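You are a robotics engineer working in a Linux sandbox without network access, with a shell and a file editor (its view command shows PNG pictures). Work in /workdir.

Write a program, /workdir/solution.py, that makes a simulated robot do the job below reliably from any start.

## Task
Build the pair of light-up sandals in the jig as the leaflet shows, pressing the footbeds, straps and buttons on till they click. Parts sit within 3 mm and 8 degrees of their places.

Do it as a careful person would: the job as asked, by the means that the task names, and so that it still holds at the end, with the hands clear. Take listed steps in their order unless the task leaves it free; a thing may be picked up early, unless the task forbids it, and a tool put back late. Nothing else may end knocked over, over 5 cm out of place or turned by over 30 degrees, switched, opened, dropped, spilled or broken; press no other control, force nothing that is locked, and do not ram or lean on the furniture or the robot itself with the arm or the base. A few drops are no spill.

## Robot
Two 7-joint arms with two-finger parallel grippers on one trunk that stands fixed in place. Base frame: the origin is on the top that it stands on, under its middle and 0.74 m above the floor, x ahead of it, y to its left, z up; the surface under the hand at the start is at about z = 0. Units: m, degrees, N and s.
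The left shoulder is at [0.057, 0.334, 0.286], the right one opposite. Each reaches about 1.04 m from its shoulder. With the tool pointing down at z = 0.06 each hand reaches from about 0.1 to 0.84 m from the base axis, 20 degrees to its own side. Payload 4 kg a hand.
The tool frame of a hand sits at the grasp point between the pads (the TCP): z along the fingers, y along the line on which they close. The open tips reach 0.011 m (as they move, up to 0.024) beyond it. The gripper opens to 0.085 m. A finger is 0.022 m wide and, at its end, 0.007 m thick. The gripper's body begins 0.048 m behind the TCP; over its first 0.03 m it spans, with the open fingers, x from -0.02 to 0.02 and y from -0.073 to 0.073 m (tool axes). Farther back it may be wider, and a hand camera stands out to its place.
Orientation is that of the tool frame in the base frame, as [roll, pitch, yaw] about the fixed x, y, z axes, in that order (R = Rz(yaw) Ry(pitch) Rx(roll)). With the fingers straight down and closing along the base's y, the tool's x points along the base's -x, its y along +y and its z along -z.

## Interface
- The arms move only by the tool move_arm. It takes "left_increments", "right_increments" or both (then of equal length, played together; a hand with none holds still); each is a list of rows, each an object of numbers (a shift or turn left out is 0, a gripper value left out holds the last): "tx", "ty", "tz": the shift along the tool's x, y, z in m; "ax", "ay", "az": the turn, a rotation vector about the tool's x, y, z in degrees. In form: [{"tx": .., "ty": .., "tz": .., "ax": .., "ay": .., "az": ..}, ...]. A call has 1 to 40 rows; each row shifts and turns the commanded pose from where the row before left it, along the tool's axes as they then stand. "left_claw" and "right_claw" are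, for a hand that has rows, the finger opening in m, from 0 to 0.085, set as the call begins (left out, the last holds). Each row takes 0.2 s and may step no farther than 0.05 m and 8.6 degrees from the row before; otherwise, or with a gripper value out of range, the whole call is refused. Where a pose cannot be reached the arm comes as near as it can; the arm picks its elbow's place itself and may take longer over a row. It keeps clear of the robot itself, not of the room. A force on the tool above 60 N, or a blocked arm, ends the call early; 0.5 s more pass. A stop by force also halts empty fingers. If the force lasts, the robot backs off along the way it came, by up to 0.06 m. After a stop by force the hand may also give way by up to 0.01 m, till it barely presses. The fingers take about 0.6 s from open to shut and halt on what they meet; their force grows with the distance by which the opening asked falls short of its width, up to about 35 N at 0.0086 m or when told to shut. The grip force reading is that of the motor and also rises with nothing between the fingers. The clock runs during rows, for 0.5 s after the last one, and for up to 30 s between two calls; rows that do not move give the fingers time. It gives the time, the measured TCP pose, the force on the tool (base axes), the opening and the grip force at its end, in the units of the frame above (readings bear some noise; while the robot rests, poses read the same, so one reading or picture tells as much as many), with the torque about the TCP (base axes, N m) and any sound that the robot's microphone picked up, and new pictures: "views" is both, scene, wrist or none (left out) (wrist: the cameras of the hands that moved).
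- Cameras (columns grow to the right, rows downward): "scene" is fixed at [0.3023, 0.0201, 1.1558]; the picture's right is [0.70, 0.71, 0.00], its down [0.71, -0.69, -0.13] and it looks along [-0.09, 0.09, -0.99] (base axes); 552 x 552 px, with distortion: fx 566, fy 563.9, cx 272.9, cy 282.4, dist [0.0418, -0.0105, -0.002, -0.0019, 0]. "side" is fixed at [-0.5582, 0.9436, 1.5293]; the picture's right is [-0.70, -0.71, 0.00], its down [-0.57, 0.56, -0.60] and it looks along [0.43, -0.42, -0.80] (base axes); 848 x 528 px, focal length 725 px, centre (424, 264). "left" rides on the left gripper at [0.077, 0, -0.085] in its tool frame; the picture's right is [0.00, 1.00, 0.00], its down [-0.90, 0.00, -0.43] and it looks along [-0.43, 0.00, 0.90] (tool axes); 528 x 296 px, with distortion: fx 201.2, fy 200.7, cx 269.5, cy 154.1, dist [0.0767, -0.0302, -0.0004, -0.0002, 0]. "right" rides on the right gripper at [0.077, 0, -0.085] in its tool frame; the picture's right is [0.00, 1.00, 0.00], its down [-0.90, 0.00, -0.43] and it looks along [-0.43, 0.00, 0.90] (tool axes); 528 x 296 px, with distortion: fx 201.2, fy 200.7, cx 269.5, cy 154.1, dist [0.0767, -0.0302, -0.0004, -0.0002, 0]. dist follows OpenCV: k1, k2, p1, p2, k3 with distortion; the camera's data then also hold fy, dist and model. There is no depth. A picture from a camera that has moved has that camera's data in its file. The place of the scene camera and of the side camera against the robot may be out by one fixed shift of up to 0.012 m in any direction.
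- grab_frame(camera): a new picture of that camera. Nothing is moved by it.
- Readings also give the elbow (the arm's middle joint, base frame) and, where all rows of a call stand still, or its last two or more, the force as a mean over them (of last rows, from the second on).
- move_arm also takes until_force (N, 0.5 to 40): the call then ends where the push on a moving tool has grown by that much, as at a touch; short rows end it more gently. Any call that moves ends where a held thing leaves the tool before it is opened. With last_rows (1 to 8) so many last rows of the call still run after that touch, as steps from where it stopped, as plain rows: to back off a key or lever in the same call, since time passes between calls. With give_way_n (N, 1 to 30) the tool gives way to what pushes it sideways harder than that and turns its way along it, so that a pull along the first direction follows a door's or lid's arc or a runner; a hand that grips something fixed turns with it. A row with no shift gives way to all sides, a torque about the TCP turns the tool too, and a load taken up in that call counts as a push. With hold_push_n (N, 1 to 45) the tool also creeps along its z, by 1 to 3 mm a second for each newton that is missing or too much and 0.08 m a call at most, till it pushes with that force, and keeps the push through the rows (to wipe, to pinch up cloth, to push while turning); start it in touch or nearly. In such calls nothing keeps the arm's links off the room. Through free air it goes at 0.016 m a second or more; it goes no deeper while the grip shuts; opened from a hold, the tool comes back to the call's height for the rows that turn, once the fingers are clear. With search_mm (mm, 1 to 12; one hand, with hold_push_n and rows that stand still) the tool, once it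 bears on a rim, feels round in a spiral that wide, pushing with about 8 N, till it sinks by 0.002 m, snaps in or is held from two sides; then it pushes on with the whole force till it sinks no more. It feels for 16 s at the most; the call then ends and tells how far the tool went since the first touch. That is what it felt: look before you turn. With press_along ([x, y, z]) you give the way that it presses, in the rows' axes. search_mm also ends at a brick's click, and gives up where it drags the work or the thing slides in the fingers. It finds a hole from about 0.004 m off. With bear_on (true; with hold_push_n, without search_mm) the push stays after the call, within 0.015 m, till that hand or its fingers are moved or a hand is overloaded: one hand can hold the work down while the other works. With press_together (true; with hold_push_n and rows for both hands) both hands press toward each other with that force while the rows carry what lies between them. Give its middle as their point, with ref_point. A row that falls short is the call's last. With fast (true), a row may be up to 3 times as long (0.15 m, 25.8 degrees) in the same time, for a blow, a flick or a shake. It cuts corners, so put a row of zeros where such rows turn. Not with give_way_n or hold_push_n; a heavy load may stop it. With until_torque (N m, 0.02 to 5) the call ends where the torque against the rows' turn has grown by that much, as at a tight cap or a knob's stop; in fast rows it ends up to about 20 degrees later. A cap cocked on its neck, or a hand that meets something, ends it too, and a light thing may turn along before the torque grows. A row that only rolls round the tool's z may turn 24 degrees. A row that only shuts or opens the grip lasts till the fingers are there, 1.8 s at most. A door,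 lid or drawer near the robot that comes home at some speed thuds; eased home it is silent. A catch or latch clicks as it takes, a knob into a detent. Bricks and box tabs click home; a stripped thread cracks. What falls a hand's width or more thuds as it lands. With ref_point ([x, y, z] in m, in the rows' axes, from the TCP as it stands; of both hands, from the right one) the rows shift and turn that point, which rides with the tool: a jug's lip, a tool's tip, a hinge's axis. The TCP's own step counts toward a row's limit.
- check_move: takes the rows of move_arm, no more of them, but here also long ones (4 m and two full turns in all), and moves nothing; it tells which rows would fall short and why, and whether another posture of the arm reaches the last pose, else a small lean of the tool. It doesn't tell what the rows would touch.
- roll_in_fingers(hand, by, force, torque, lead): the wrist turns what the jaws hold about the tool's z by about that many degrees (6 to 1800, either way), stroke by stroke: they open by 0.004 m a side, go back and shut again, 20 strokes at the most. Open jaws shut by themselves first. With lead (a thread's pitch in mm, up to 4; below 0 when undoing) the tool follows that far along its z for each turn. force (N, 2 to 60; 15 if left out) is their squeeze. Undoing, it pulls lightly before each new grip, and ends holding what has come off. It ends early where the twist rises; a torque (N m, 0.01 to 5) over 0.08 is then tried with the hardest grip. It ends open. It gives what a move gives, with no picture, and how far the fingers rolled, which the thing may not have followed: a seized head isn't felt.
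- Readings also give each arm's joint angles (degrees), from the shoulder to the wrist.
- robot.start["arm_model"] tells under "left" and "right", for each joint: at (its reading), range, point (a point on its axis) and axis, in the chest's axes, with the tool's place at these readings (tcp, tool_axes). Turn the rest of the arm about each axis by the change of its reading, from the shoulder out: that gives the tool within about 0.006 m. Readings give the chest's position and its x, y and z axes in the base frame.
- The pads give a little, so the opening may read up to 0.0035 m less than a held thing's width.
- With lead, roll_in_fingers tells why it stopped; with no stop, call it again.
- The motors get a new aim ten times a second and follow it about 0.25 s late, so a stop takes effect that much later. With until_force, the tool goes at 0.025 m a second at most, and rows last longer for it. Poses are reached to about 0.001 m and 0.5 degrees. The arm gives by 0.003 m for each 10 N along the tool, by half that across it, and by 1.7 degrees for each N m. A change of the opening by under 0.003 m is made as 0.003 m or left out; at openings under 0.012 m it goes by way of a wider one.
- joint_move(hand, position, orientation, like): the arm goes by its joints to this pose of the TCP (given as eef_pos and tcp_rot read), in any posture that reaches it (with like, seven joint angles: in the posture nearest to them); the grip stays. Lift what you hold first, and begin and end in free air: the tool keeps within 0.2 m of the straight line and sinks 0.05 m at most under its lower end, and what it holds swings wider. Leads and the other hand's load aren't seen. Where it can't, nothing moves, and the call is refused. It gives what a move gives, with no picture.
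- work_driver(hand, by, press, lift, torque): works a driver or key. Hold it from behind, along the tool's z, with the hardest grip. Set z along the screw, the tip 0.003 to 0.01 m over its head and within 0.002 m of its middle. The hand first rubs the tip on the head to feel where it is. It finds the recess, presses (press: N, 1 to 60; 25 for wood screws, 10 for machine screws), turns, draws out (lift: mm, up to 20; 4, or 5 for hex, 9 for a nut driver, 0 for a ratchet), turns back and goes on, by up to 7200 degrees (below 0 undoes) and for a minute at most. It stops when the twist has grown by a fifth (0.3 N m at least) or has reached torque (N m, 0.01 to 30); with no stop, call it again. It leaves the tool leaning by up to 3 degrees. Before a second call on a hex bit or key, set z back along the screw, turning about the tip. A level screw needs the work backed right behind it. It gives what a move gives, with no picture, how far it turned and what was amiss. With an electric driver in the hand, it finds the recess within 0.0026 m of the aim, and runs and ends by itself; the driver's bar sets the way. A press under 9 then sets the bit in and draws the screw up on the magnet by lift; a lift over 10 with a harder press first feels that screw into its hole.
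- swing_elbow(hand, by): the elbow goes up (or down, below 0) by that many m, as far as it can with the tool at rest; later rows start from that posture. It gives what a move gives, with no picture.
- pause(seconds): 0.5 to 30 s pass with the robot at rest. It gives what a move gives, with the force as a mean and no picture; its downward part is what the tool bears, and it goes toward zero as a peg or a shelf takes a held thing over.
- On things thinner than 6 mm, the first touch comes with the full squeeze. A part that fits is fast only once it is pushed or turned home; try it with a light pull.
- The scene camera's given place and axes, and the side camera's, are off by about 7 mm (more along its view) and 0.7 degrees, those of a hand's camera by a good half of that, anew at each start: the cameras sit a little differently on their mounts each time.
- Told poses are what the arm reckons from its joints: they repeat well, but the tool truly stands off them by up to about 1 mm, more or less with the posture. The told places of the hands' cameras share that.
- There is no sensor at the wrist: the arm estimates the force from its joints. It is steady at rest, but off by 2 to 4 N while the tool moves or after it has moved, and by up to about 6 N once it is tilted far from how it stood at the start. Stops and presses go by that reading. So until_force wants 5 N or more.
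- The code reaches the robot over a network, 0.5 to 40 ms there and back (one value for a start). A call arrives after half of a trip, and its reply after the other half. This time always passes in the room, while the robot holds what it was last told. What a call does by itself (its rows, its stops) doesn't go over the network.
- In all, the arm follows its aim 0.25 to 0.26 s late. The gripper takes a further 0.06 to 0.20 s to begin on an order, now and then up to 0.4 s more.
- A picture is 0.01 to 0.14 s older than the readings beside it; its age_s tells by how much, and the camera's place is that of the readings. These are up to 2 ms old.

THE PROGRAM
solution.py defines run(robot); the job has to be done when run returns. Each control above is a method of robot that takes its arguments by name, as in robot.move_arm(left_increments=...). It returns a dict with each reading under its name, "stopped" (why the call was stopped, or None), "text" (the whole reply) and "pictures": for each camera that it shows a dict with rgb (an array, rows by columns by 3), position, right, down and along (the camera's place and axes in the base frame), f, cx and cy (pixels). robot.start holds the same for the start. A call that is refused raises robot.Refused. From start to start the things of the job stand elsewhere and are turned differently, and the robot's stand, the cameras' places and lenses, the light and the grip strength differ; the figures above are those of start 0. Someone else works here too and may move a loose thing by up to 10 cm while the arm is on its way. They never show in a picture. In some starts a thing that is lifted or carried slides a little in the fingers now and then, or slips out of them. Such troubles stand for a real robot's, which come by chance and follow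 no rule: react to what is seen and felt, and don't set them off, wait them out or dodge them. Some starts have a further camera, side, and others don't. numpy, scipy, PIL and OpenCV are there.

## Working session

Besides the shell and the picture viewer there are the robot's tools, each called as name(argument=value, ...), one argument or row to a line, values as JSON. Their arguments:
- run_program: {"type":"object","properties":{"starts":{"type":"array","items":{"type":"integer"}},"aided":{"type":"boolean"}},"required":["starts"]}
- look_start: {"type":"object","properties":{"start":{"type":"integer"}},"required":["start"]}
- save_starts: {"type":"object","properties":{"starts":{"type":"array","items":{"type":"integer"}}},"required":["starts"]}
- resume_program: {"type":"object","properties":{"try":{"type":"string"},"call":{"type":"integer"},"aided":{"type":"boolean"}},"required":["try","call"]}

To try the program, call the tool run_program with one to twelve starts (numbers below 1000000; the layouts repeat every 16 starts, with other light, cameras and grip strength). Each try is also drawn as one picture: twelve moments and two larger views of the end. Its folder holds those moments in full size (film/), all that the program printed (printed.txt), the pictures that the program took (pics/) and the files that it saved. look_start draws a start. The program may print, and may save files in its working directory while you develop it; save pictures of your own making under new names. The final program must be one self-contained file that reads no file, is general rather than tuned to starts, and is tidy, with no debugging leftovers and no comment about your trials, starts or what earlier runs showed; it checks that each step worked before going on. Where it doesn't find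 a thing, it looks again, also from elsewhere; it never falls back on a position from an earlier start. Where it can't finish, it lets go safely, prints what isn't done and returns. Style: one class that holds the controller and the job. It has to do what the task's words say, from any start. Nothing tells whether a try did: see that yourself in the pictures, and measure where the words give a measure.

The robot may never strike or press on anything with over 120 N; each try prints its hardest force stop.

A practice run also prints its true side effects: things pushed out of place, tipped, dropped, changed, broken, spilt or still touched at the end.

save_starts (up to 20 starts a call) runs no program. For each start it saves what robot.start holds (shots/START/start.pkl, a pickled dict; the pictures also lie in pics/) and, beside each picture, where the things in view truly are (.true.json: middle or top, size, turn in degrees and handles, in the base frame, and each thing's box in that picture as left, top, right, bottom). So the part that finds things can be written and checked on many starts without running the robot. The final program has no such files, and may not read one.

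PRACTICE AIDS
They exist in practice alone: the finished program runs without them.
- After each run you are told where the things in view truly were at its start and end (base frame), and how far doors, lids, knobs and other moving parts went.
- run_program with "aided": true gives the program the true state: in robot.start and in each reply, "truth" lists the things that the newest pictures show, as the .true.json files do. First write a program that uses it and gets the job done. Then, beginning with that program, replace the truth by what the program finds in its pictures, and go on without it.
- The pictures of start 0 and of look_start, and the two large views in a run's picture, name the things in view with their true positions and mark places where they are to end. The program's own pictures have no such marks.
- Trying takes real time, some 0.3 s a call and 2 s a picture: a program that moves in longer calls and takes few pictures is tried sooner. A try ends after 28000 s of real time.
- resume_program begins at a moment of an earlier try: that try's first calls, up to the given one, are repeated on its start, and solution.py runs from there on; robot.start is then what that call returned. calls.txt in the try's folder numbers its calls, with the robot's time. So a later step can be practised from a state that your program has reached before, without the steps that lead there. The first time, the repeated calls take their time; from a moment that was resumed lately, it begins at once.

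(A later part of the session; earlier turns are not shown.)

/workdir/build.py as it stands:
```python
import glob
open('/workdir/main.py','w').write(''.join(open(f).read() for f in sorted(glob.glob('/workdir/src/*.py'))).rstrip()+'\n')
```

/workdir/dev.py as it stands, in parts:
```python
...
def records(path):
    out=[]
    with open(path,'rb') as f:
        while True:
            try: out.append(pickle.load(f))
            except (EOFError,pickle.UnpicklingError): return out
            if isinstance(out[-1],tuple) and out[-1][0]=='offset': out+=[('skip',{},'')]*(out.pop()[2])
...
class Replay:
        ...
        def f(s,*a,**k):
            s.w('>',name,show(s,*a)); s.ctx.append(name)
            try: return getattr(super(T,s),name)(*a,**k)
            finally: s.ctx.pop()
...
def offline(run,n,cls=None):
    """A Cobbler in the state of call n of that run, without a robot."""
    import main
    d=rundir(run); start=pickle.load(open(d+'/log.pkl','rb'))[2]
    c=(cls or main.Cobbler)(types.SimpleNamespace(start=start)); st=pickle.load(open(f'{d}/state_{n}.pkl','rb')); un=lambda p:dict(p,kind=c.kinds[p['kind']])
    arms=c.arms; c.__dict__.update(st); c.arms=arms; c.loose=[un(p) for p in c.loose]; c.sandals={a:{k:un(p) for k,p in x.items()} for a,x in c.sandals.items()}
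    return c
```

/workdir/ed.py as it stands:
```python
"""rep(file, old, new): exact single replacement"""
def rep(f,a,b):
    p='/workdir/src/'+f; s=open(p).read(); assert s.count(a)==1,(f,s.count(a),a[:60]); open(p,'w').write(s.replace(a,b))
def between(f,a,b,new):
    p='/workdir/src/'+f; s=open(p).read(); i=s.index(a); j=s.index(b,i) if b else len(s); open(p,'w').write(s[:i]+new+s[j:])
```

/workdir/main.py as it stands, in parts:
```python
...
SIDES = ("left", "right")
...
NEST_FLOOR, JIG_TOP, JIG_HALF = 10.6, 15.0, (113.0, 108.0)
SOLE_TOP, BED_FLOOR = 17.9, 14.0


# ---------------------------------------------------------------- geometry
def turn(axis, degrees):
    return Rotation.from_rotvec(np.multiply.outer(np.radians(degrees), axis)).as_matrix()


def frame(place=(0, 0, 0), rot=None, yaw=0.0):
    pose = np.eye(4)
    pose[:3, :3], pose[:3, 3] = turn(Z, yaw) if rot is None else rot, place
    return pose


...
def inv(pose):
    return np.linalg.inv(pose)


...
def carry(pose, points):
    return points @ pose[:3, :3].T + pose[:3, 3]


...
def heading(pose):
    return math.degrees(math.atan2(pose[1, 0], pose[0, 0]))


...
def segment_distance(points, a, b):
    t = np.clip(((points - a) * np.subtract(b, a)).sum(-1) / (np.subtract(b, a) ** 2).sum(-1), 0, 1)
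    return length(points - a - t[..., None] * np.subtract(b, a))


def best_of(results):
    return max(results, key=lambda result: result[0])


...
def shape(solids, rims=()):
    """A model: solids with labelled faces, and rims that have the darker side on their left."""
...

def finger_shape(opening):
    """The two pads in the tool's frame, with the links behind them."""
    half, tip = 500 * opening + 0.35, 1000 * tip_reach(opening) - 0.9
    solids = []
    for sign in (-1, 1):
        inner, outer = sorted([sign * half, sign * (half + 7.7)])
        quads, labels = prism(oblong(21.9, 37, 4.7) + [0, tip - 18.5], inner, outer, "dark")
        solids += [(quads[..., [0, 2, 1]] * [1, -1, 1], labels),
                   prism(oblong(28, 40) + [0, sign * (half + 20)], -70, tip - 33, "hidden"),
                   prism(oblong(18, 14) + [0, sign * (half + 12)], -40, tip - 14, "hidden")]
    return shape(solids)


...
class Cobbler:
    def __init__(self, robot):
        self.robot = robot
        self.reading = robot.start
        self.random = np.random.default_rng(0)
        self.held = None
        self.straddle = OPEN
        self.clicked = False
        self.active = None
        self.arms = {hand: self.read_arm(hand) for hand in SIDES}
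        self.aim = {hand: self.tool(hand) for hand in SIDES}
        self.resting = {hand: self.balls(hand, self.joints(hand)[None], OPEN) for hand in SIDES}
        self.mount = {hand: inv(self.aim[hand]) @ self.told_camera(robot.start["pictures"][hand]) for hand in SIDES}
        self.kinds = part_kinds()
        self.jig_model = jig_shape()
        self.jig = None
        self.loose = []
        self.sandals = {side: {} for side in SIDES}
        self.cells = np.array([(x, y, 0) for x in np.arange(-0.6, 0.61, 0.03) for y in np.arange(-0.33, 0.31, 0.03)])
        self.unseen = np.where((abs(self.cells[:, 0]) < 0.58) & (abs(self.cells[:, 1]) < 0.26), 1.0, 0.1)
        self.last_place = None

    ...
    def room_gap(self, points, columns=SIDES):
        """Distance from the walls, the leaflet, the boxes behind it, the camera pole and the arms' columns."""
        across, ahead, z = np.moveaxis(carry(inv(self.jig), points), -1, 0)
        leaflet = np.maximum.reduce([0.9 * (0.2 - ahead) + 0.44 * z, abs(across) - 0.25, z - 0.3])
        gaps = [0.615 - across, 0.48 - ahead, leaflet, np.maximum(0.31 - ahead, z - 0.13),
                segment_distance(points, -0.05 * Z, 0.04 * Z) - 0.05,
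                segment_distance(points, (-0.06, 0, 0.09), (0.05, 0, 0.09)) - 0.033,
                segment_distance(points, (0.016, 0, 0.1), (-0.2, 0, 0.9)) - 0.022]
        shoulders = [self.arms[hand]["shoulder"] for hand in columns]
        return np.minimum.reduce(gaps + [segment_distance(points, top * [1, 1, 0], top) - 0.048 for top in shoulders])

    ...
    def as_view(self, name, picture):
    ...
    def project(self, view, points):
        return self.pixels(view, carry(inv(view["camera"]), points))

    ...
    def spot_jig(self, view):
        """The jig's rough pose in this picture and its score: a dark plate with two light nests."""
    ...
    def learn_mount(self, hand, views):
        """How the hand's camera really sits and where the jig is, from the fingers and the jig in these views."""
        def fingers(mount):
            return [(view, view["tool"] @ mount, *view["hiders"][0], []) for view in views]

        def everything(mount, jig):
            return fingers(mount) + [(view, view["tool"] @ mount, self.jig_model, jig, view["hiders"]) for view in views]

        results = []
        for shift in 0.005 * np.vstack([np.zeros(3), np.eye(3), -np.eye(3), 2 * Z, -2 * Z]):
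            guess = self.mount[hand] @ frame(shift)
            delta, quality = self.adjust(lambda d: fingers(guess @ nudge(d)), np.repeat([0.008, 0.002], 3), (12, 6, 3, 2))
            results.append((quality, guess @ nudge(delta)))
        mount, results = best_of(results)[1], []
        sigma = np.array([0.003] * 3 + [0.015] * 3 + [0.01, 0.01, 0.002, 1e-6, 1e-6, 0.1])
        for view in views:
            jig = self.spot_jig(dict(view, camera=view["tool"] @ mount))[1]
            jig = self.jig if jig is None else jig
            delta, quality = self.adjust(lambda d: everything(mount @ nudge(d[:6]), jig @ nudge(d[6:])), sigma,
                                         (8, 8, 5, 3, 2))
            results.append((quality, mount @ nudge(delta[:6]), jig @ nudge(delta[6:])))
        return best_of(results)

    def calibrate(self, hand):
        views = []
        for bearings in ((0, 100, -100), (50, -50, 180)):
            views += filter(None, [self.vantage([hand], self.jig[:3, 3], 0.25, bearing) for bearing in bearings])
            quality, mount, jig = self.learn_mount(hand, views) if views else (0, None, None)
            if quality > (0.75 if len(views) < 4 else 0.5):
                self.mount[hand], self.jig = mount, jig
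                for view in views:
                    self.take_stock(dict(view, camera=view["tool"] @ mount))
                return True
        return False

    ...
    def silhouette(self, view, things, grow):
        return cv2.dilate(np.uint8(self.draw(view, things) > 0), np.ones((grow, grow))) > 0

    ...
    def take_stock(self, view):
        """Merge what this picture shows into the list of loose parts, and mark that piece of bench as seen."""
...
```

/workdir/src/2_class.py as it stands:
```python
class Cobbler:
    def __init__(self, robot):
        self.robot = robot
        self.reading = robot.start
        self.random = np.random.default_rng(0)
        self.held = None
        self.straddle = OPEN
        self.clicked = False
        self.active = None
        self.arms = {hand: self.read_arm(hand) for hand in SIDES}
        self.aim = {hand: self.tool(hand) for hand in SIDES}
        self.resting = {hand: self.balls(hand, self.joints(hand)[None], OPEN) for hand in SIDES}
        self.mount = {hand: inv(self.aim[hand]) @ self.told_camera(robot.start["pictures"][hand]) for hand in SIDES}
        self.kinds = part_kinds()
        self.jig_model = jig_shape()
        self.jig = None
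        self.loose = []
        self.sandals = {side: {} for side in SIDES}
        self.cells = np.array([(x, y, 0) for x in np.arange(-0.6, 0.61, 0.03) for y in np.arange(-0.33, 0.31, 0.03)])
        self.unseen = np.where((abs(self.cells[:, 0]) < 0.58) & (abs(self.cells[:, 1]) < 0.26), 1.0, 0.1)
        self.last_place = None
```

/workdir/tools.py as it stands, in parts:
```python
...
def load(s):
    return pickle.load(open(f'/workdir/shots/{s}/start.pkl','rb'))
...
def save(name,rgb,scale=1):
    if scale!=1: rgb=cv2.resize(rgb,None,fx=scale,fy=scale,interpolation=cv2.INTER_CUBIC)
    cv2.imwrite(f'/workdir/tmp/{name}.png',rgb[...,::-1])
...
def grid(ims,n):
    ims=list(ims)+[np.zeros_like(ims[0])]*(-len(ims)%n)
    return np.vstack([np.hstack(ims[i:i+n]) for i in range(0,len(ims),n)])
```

View /workdir/tmp/a.png

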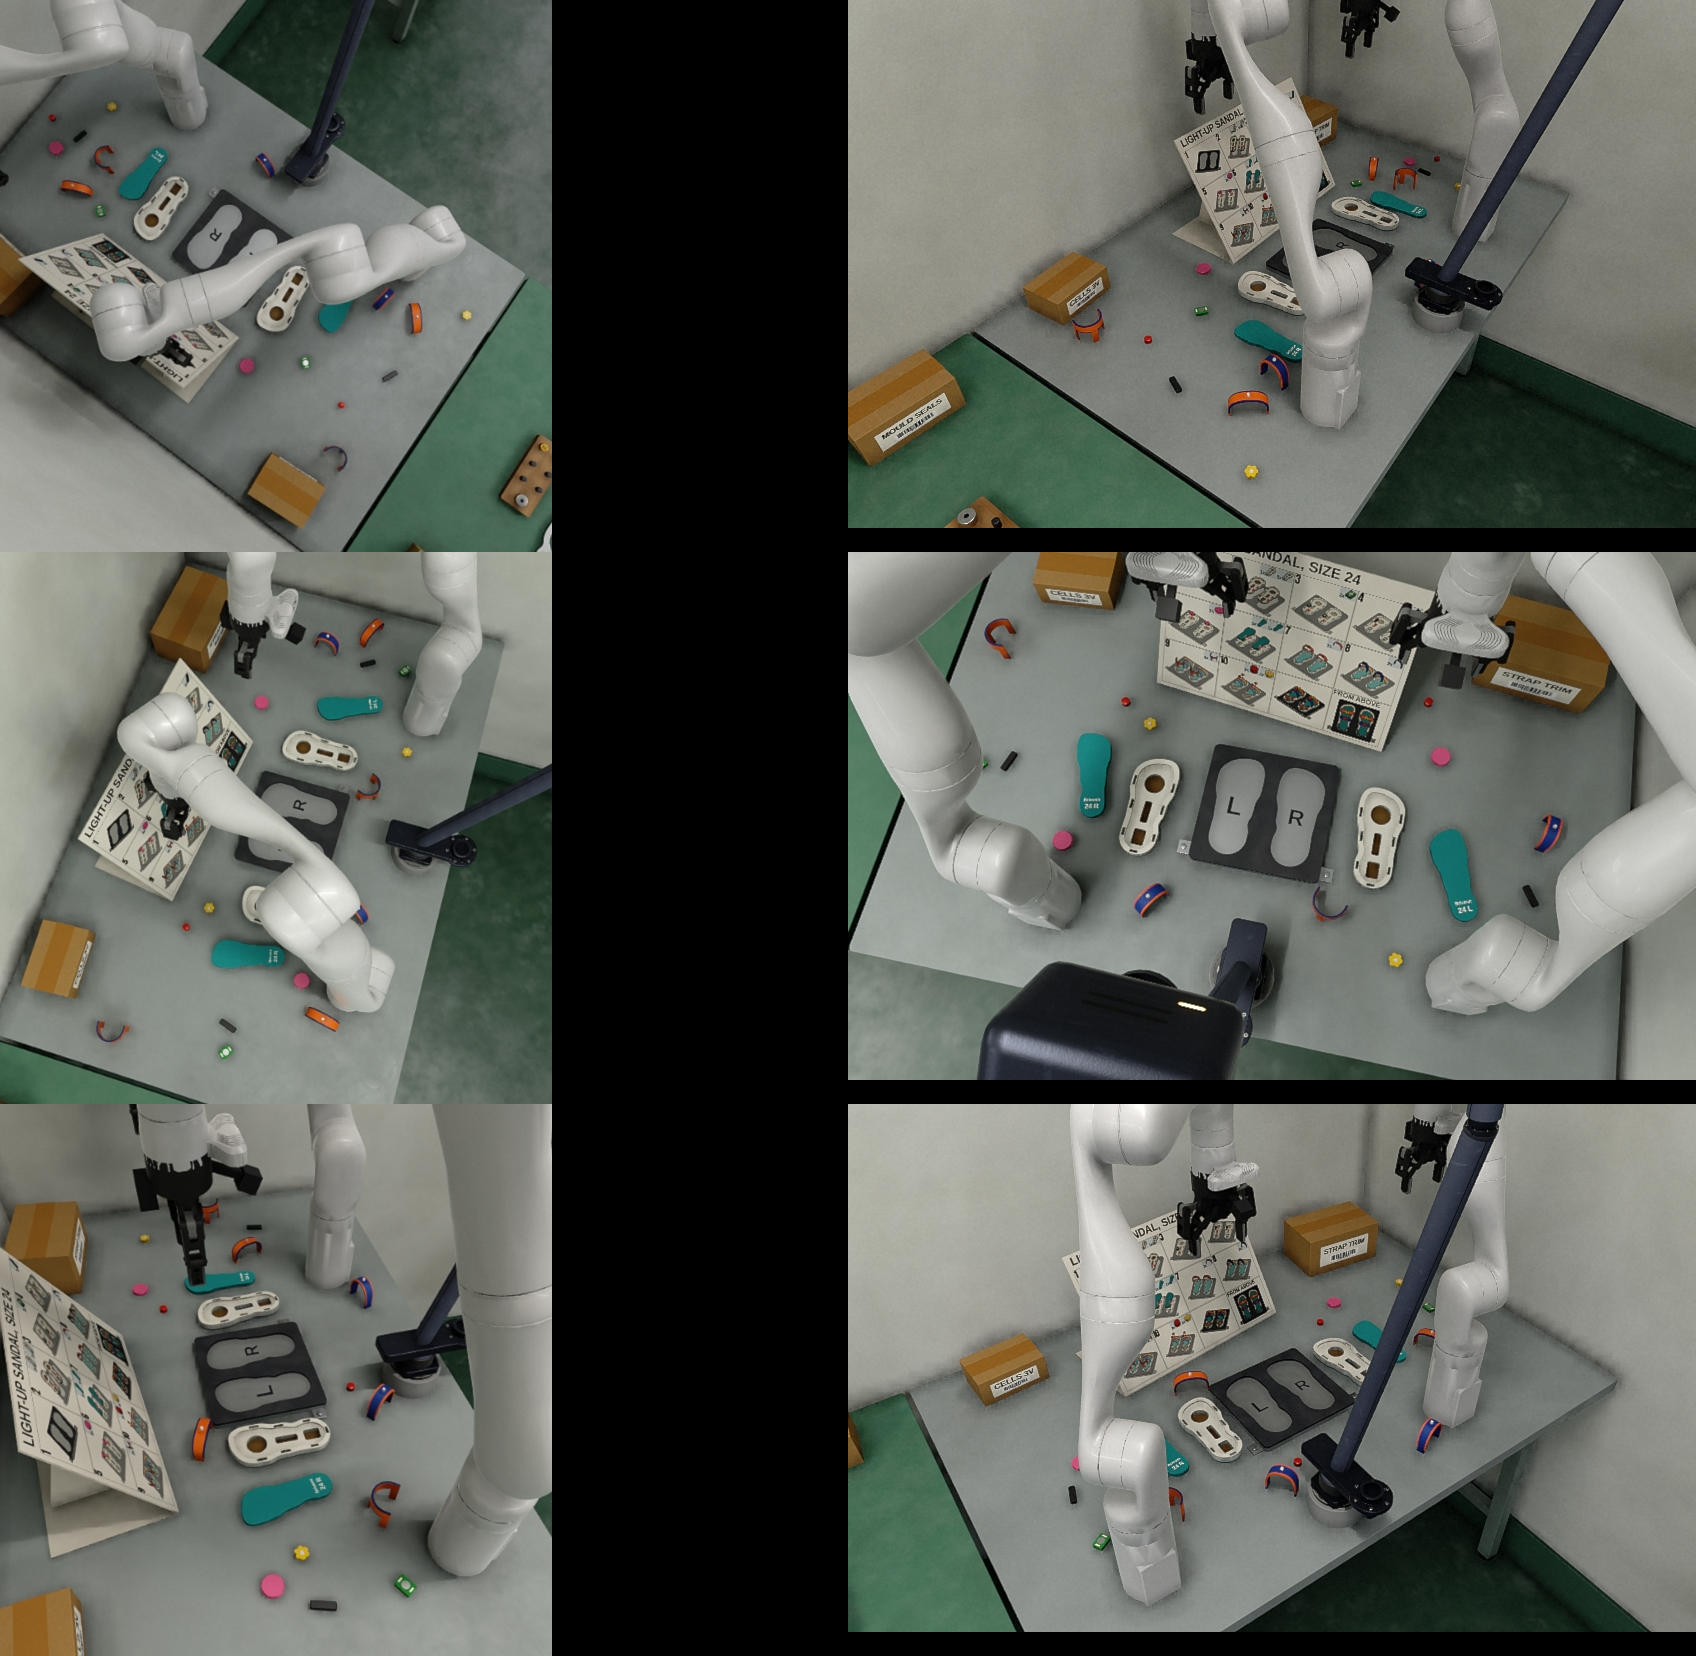

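```bash
cd /workdir; cat > tmp/t.py <<'EOF'
import dev,tools,types,numpy as np,cv2
from main import *
from scipy.optimize import least_squares
obs={14:[('scene',0,(174,347)),('scene',1,(253,189)),('scene',2,(77,288)),('scene',3,(180,106)),('side',0,(310,130)),('side',1,(535,199))],
5:[('scene',0,(178,407)),('side',0,(278,293)),('side',1,(428,207)),('side',2,(214,154)),('scene',2,(20,348))],
11:[('scene',0,(238,337)),('scene',1,(104,234)),('scene',3,(19,259)),('scene',2,(172,391)),('side',0,(386,264)),('side',1,(487,188)),('side',2,(326,142)),('side',3,(437,79))]}
S={s:tools.load(s) for s in obs}
def pts(g,p,uv):
    return carry(frame([p[0],p[1],0],yaw=p[2])@frame([0,0,g[3]],turn(X,g[2])),np.c_[uv,np.zeros(len(uv))])
def res(x):
    g=x[:4]; C=np.array([(-g[0]/2,0),(g[0]/2,0),(-g[0]/2,g[1]),(g[0]/2,g[1])]); r=[]
    for k,s in enumerate(obs):
        P=pts(g,x[4+3*k:7+3*k],C)
        for n,i,uv in obs[s]: r+=list(tools.project(S[s]['pictures'][n],P[i])-uv)
    return np.r_[r,g[3]*1000]
x=least_squares(res,[.42,.297,64,0]+[.4,0,-90]*3,loss='soft_l1',f_scale=3).x; print(np.round(x,3).tolist(),res(x).round())
ims=[]
for k,s in enumerate(obs):
  for n in ('scene','side'):
    u,v=np.meshgrid(np.arange(-.25,.25,.001),np.arange(.33,-.03,-.001)); P=pts(x[:4],x[4+3*k:7+3*k],np.c_[u.ravel(),v.ravel()]).reshape(*u.shape,3)
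    p=S[s]['pictures'][n]; ims.append(cv2.remap(p['rgb'],np.float32(tools.project(p,P)),None,cv2.INTER_CUBIC))
tools.save('a',tools.grid(ims,3))
EOF
./py tmp/t.py
```

```text
[0.423, 0.298, 59.359, 0.001, 0.438, 0.046, -97.418, 0.501, -0.039, -80.294, 0.438, -0.105, -92.774] [-5. -0. -3. -2.  0. -2. -2. -1. -2. 16. -1. 17. -0. -7. -1.  4. -4.  5. -1.  8. -2. -4. -2.  4. -2.  0. -0.  2.  9. -0. -1. -0.  3. -1.  1.  1.  9.  1.  1.]
```

View /workdir/tmp/a.png

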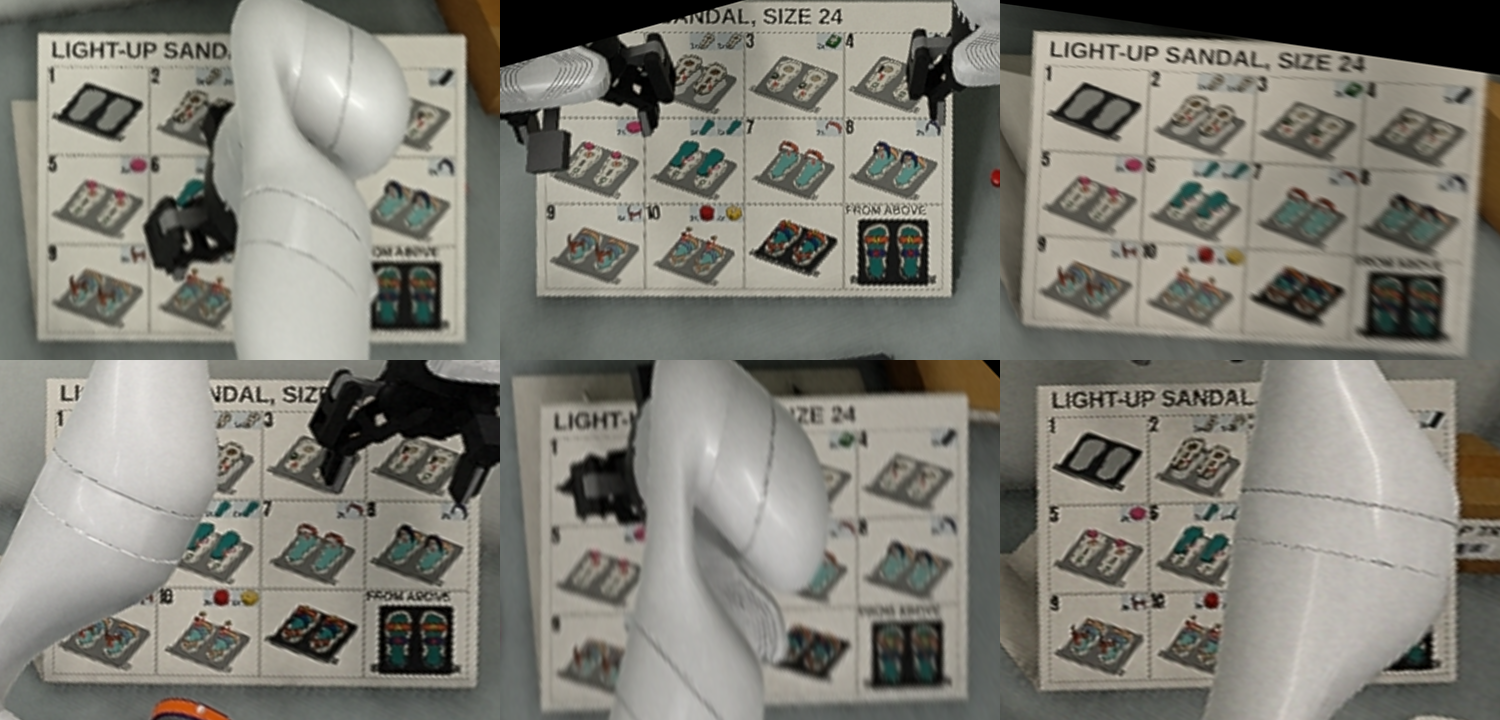

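```bash
cd /workdir; cat > tmp/e.py <<'EOF'
from ed import *
rep('1_head.py','''def finger_shape(opening):''','''def leaflet_print():
    """How dark the leaflet's print is, against its mean, in squares of 5 mm from its lower left corner."""
    sheet = np.zeros((60, 84), np.float32)
    for row, column in itertools.product(range(3), range(4)):
        ink = 1.6 if (row, column) in ((2, 0), (0, 2), (0, 3)) else 1
        cv2.ellipse(sheet, (11 + 21 * column, round(7.6 + 17.6 * row)), (8, 5), 0, 0, 360, ink, -1)
    sheet[2:15, 67:81], sheet[54:58, 2:62] = 1.6, 0.6
    return sheet - sheet.mean()


def finger_shape(opening):''')
rep('1_head.py','SOLE_TOP, BED_FLOOR = 17.9, 14.0\n','SOLE_TOP, BED_FLOOR = 17.9, 14.0\nLEAFLET_TILT = 60\n')
rep('2_class.py','        self.jig = None\n','''        self.jig = None
        self.leaflet, self.leaflet_half = frame([0.02, 0.1, 0]), 0.31  # in the jig's frame: all room that it may take
''')
between('3_motion.py','        across, ahead, z = np.moveaxis','                segment_distance(points, -0.05 * Z','''        across, ahead, z = np.moveaxis(carry(inv(self.jig), points), -1, 0)
        along, behind, _ = np.moveaxis(carry(inv(self.jig @ self.leaflet), points), -1, 0)
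        before = carry(frame(rot=turn(X, -LEAFLET_TILT)), np.stack([along, behind, z], -1))[..., 2]
        leaflet = np.maximum.reduce([before, abs(along) - self.leaflet_half, z - 0.26])
        gaps = [0.615 - across, 0.48 - ahead, leaflet, np.maximum(0.31 - ahead, z - 0.13),
''')
rep('5_find.py','''    def calibrate(self, hand):
        views = []''','''    def find_leaflet(self, views):
        """Place the leaflet's stand by its print in these views; tells whether the print was recognised."""
        sheet, shades, results = leaflet_print(), [], []
        for view in views:
            free = ~self.silhouette(view, view["hiders"], 15)
            shades.append(np.float32(np.dstack([np.log(cv2.blur(view["rgb"].mean(2), (3, 3)) + 10) * free, free])))
        plane = np.stack([*np.meshgrid(np.arange(-0.27, 0.32, 0.005), np.arange(60) * 0.005), np.zeros((60, 118))], -1)
        for ahead, yaw in itertools.product(np.arange(0.09, 0.3, 0.005), range(-12, 13, 2)):
            pose, total = frame([0, ahead, 0], yaw=yaw), 0
            points = carry(self.jig @ pose @ frame(rot=turn(X, LEAFLET_TILT)), plane)
            for view, shade in zip(views, shades):
                flat = cv2.remap(shade, np.float32(self.project(view, points)), None, cv2.INTER_LINEAR)
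                around = cv2.blur(flat, (19, 17))
                total = total + (around[..., 0] / (around[..., 1] + 1e-4) * flat[..., 1] - flat[..., 0]).clip(-0.4, 0.4)
            scores = cv2.matchTemplate(total, sheet, cv2.TM_CCOEFF_NORMED)[0]
            results.append((scores.max(), pose @ frame([0.005 * scores.argmax() - 0.06, 0, 0])))
        score, pose = best_of(results)
        self.score = score
        if score > 0.35:
            self.leaflet, self.leaflet_half = pose @ frame(-0.004 * Y), 0.218
        return score > 0.35

    def calibrate(self, hand):
        views = []''')
rep('5_find.py','''                for view in views:
                    self.take_stock(dict(view, camera=view["tool"] @ mount))
                return True
        return False
''','''                return [dict(view, camera=view["tool"] @ mount) for view in views]
        raise RuntimeError(f"the {hand} hand's camera doesn't make out the jig")
''')
rep('5_find.py','''    def calibrate(self, hand):
''','''    def calibrate(self, hand):
        """Learn how the hand's camera sits from pictures of the jig, and give those pictures."""
''')
EOF
./py tmp/e.py; python3 build.py; cat > tmp/t.py <<'EOF'
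import dev,tools,types,numpy as np,cv2,glob,time,pickle
from main import *
ims=[]
for d in sorted(glob.glob('runs/016*')+glob.glob('runs/013*')):
    n=min(int(f.split('_')[-1][:-4]) for f in glob.glob(d+'/state_*'))
    key=d[5:8]+'_'+d.split('start')[1]; c=dev.offline(key,n); L=dev.records(d+'/log.pkl')[:n+1]; V=[]
    for nm,kw,out in L:
        if isinstance(out,str): continue
        if 'left_eef_pos' in out: c.reading=out
        if nm=='grab_frame': V.append(c.as_view(kw['camera'],out['pictures'][kw['camera']]))
    for vs in (V[:3],V):
        t=time.time(); c.find_leaflet(vs); print(d,len(vs),round(c.score,2),c.leaflet[:2,3]*1e3,round(heading(c.leaflet)),round(time.time()-t,1))
    u,v=np.meshgrid(np.arange(-.25,.25,.002),np.arange(.33,-.03,-.002)); P=carry(c.jig@c.leaflet@frame(0.004*Y,turn(X,60)),np.stack([u,v,0*u],-1))
    for w in V[:6]:
        im=cv2.remap(w['rgb'],np.float32(c.project(w,P)),None,cv2.INTER_LINEAR).clip(0,255).astype(np.uint8); cv2.rectangle(im,(20,16),(230,165),(255,0,0)); ims.append(im)
tools.save('a',tools.grid(ims,6))
EOF
./py tmp/t.py
```

```text
Traceback (most recent call last):
  File "/workdir/tmp/t.py", line 12, in <module>
    t=time.time(); c.find_leaflet(vs); print(d,len(vs),round(c.score,2),c.leaflet[:2,3]*1e3,round(heading(c.leaflet)),round(time.time()-t,1))
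                   ~~~~~~~~~~~~~~^^^^
  File "/workdir/main.py", line 927, in find_leaflet
    plane = np.stack([*np.meshgrid(np.arange(-0.27, 0.32, 0.005), np.arange(60) * 0.005), np.zeros((60, 118))], -1)
ValueError: all input arrays must have the same shape
```

View /workdir/tmp/a.png

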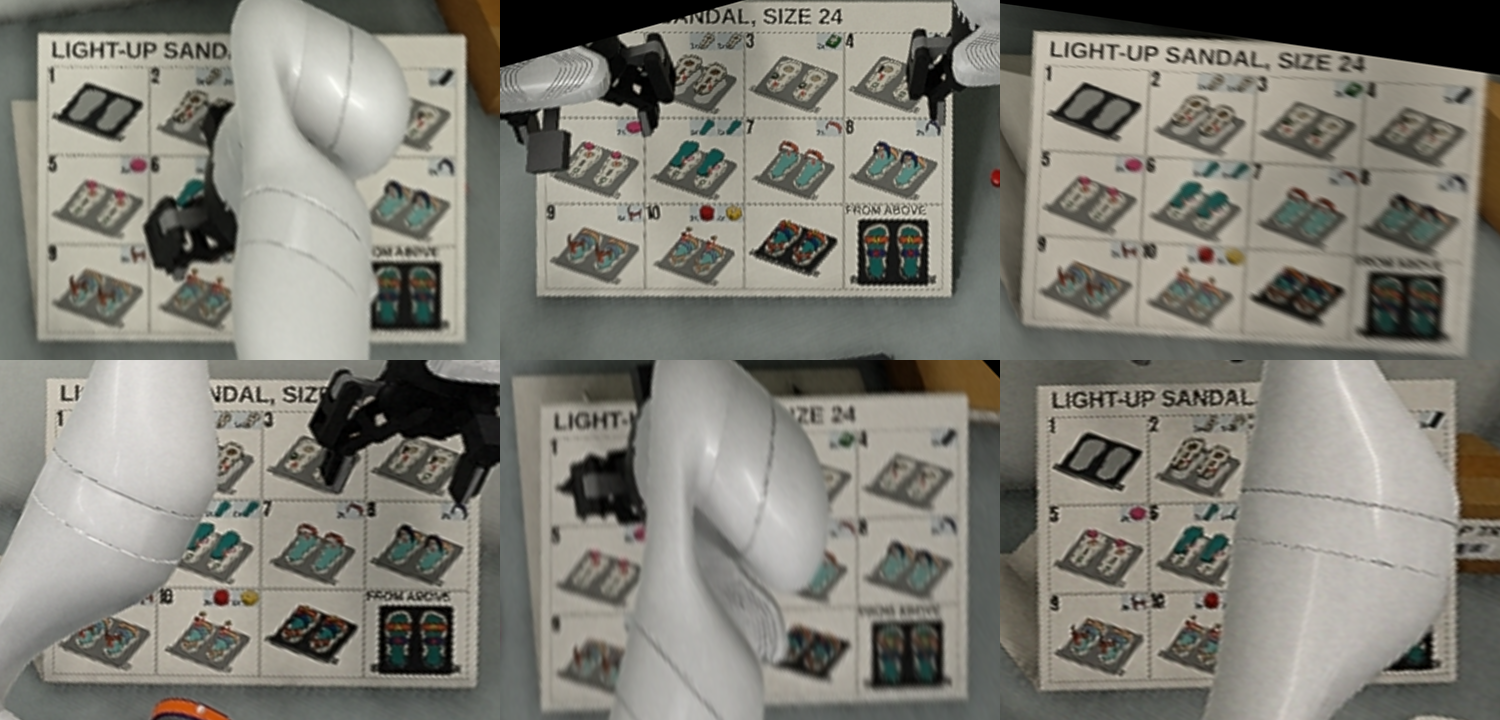

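```bash
cd /workdir; cat > tmp/e.py <<'EOF'
from ed import *
rep('5_find.py','''np.stack([*np.meshgrid(np.arange(-0.27, 0.32, 0.005), np.arange(60) * 0.005), np.zeros((60, 118))], -1)''','''0.005 * np.stack([*np.meshgrid(np.arange(-54, 64), np.arange(60)), np.zeros((60, 118))], -1)''')
EOF
./py tmp/e.py; python3 build.py; ./py tmp/t.py
```

```text
runs/013_start4 3 0.32 [ 20. 100.] 0 2.0
runs/013_start4 6 0.32 [ 20. 100.] 0 3.7
runs/016_start0 3 0.29 [ 20. 100.] 0 2.2
runs/016_start0 6 0.29 [ 20. 100.] 0 3.7
runs/016_start1 3 0.31 [ 20. 100.] 0 1.7
runs/016_start1 6 0.33 [ 20. 100.] 0 3.1
runs/016_start2 3 0.29 [ 20. 100.] 0 1.5
runs/016_start2 6 0.3 [ 20. 100.] 0 2.3
```

View /workdir/tmp/a.png

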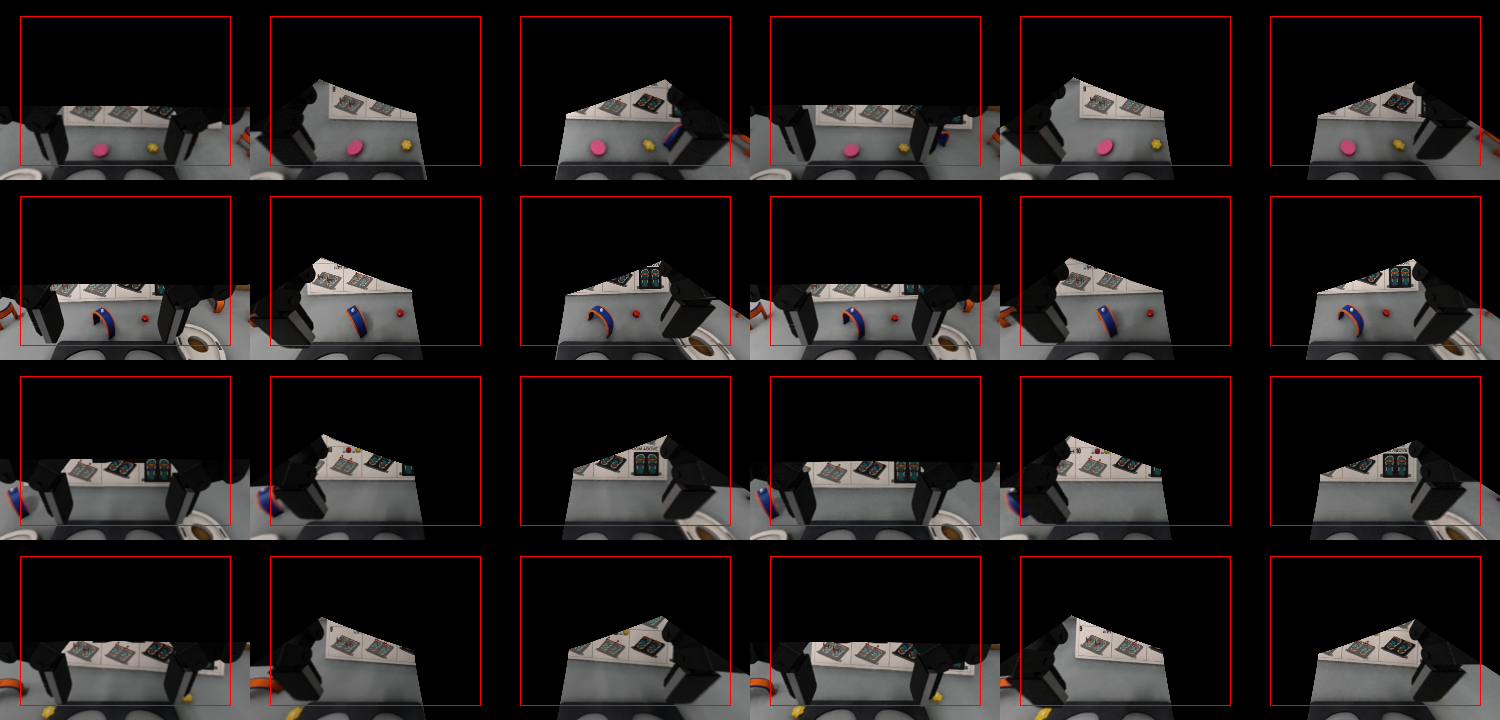

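```bash
cd /workdir; cat > tmp/t.py <<'EOF'
import dev,tools,types,numpy as np,cv2,glob,time,pickle
from main import *
ims=[]
for s in range(16):
    st=tools.load(s); c=Cobbler(types.SimpleNamespace(start=st))
    V={n:c.as_view(n,p) for n,p in st['pictures'].items()}
    sc,c.jig=best_of([c.spot_jig(v) for v in V.values()])
    res=[]
    for n in SIDES:
        c.leaflet=frame([0,0.1,0]); c.find_leaflet([V[n]]); res.append((c.score,n,c.leaflet))
    sc,n,c.leaflet=best_of(res); w=V[n]; print(s,n,round(sc,2),(c.leaflet[:2,3]*1e3).round(),round(heading(c.leaflet)))
    u,v=np.meshgrid(np.arange(-.25,.25,.002),np.arange(.33,-.03,-.002)); P=carry(c.jig@c.leaflet@frame(0.004*Y,turn(X,60)),np.stack([u,v,0*u],-1))
    im=cv2.remap(w['rgb'],np.float32(c.project(w,P)),None,cv2.INTER_LINEAR).clip(0,255).astype(np.uint8); cv2.rectangle(im,(20,16),(230,165),(255,0,0)); ims.append(im)
tools.save('a',tools.grid(ims,6))
EOF
./py tmp/t.py
```

```text
0 left 0.55 [  0. 246.] 2
1 left 0.52 [-45. 201.] 0
2 right 0.52 [ 50. 198.] -4
3 right 0.54 [ 20. 252.] 4
4 right 0.6 [ 60. 229.] -2
5 left 0.55 [-29. 197.] 8
6 right 0.52 [-35. 216.] -8
7 left 0.54 [ 45. 184.] 4
8 left 0.41 [ -1. 191.] -8
9 left 0.49 [ 94. 259.] -4
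10 left 0.55 [ 70. 246.] 0
11 left 0.59 [ 60. 169.] -2
12 left 0.53 [ 10. 241.] 0
13 left 0.55 [ 45. 228.] 2
14 left 0.62 [-30. 170.] -8
15 right 0.57 [ 50. 231.] 12
```

View /workdir/tmp/a.png

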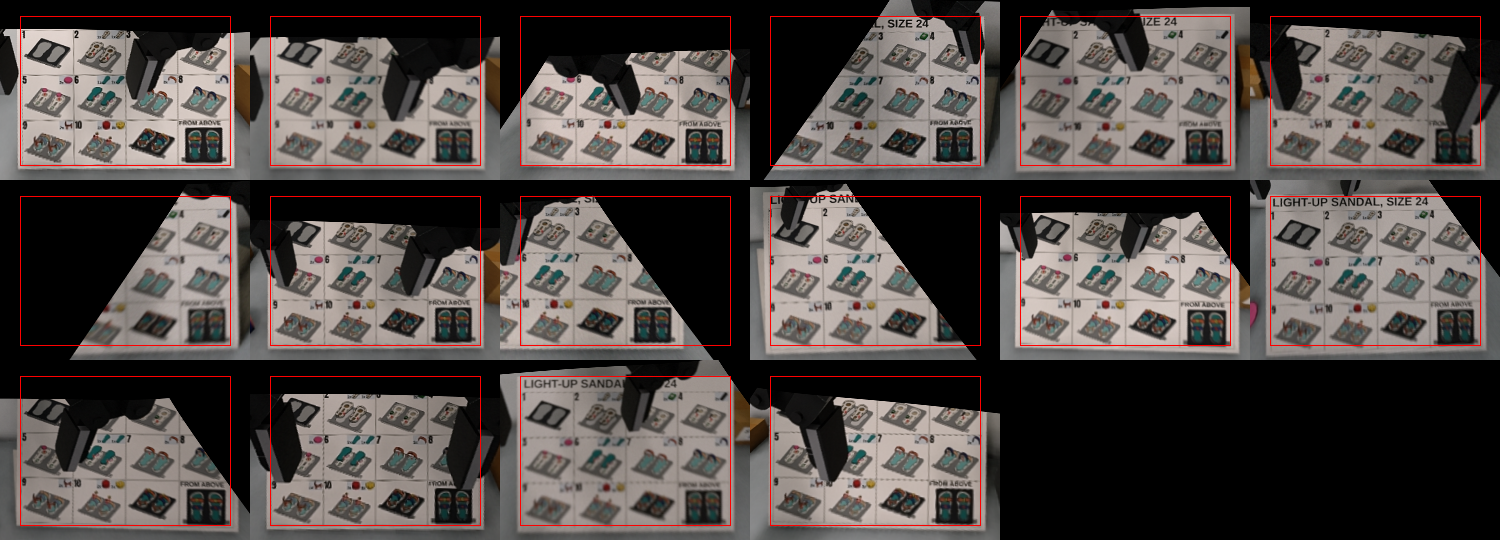

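```bash
cd /workdir; cat > tmp/e.py <<'EOF'
from ed import *
rep('2_class.py','''        self.leaflet, self.leaflet_half = frame([0.02, 0.1, 0]), 0.31  # in the jig's frame: all room that it may take
''','''        self.leaflet = None
''')
rep('3_motion.py','carry(inv(self.jig @ self.leaflet), points)','carry(inv(self.leaflet), points)')
rep('3_motion.py','''np.maximum.reduce([before, abs(along) - self.leaflet_half, z - 0.26])''','''np.maximum.reduce([before - 0.003, abs(along) - 0.216, z - 0.265])''')
between('5_find.py','    def find_leaflet(','    def calibrate(','''    def spot_leaflet(self, views):
        """The score and pose of the leaflet's stand by its print in these views; the origin is under its front edge."""
        sheet, shades, results = leaflet_print(), [], []
        for view in views:
            free = ~self.silhouette(view, view["hiders"], 15) if view["hiders"] else np.ones(view["rgb"].shape[:2])
            shades.append(np.float32(np.dstack([np.log(cv2.blur(view["rgb"].mean(2), (3, 3)) + 10) * free, free])))
        plane = 0.005 * np.stack([*np.meshgrid(np.arange(-58, 68), np.arange(60)), np.zeros((60, 126))], -1)
        for ahead, yaw in itertools.product(np.arange(0.11, 0.3, 0.004), range(-14, 15, 2)):
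            pose, ink, count = self.jig @ frame([0, ahead, 0], yaw=yaw), 0, 0.1
            points = carry(pose @ frame(rot=turn(X, LEAFLET_TILT)), plane)
            for view, shade in zip(views, shades):
                flat = cv2.remap(shade, np.float32(self.project(view, points)), None, cv2.INTER_LINEAR)
                around = cv2.blur(flat, (19, 17))
                ink += (around[..., 0] / (around[..., 1] + 1e-4) * flat[..., 1] - flat[..., 0]).clip(-0.4, 0.4)
                count += flat[..., 1]
            scores = cv2.matchTemplate(ink / np.sqrt(count), sheet, cv2.TM_CCOEFF_NORMED)[0]
            results.append((scores.max(), pose @ frame((0.005 * scores.argmax() - 0.08) * X)))
        return best_of(results)

''')
EOF
./py tmp/e.py; python3 build.py; cat > tmp/t.py <<'EOF'
import dev,tools,types,numpy as np,cv2,glob,time,pickle
from main import *
ims=[]
for d in sorted(glob.glob('runs/016*')+glob.glob('runs/013*')):
    n=min(int(f.split('_')[-1][:-4]) for f in glob.glob(d+'/state_*'))
    key=d[5:8]+'_'+d.split('start')[1]; c=dev.offline(key,n); L=dev.records(d+'/log.pkl')[:n+1]
    c.reading=L[0][2]; V=[c.as_view(h,L[0][2]['pictures'][h]) for h in SIDES]
    for nm,kw,out in L:
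        if isinstance(out,str): continue
        if 'left_eef_pos' in out: c.reading=out
        if nm=='grab_frame': V.append(c.as_view(kw['camera'],out['pictures'][kw['camera']]))
    for vs in (V[:2],V[:5]):
        t=time.time(); sc,P=c.spot_leaflet(vs); R=inv(c.jig)@P; print(d,len(vs),round(sc,2),R[:2,3]*1e3,round(heading(R)),round(time.time()-t,1))
    u,v=np.meshgrid(np.arange(-.25,.25,.002),np.arange(.33,-.03,-.002)); P=carry(P@frame(rot=turn(X,60)),np.stack([u,v,0*u],-1))
    for w in V[:5]:
        im=cv2.remap(w['rgb'],np.float32(c.project(w,P)),None,cv2.INTER_LINEAR).clip(0,255).astype(np.uint8); cv2.rectangle(im,(20,16),(230,165),(255,0,0)); ims.append(im)
tools.save('a',tools.grid(ims,5))
EOF
./py tmp/t.py
```

```text
runs/013_start4 2 0.63 [ 69.96 223.56] -2 1.9
runs/013_start4 5 0.62 [ 69.96 223.56] -2 3.9
runs/016_start0 2 0.58 [ -5.   249.83] 2 1.6
runs/016_start0 5 0.58 [ -5.   249.83] 2 3.9
runs/016_start1 2 0.53 [-44.97 219.57] -2 1.4
runs/016_start1 5 0.51 [-44.97 219.57] -2 3.4
runs/016_start2 2 0.52 [ 59.85 205.81] -4 2.0
runs/016_start2 5 0.5 [ 59.85 209.81] -4 3.9
```

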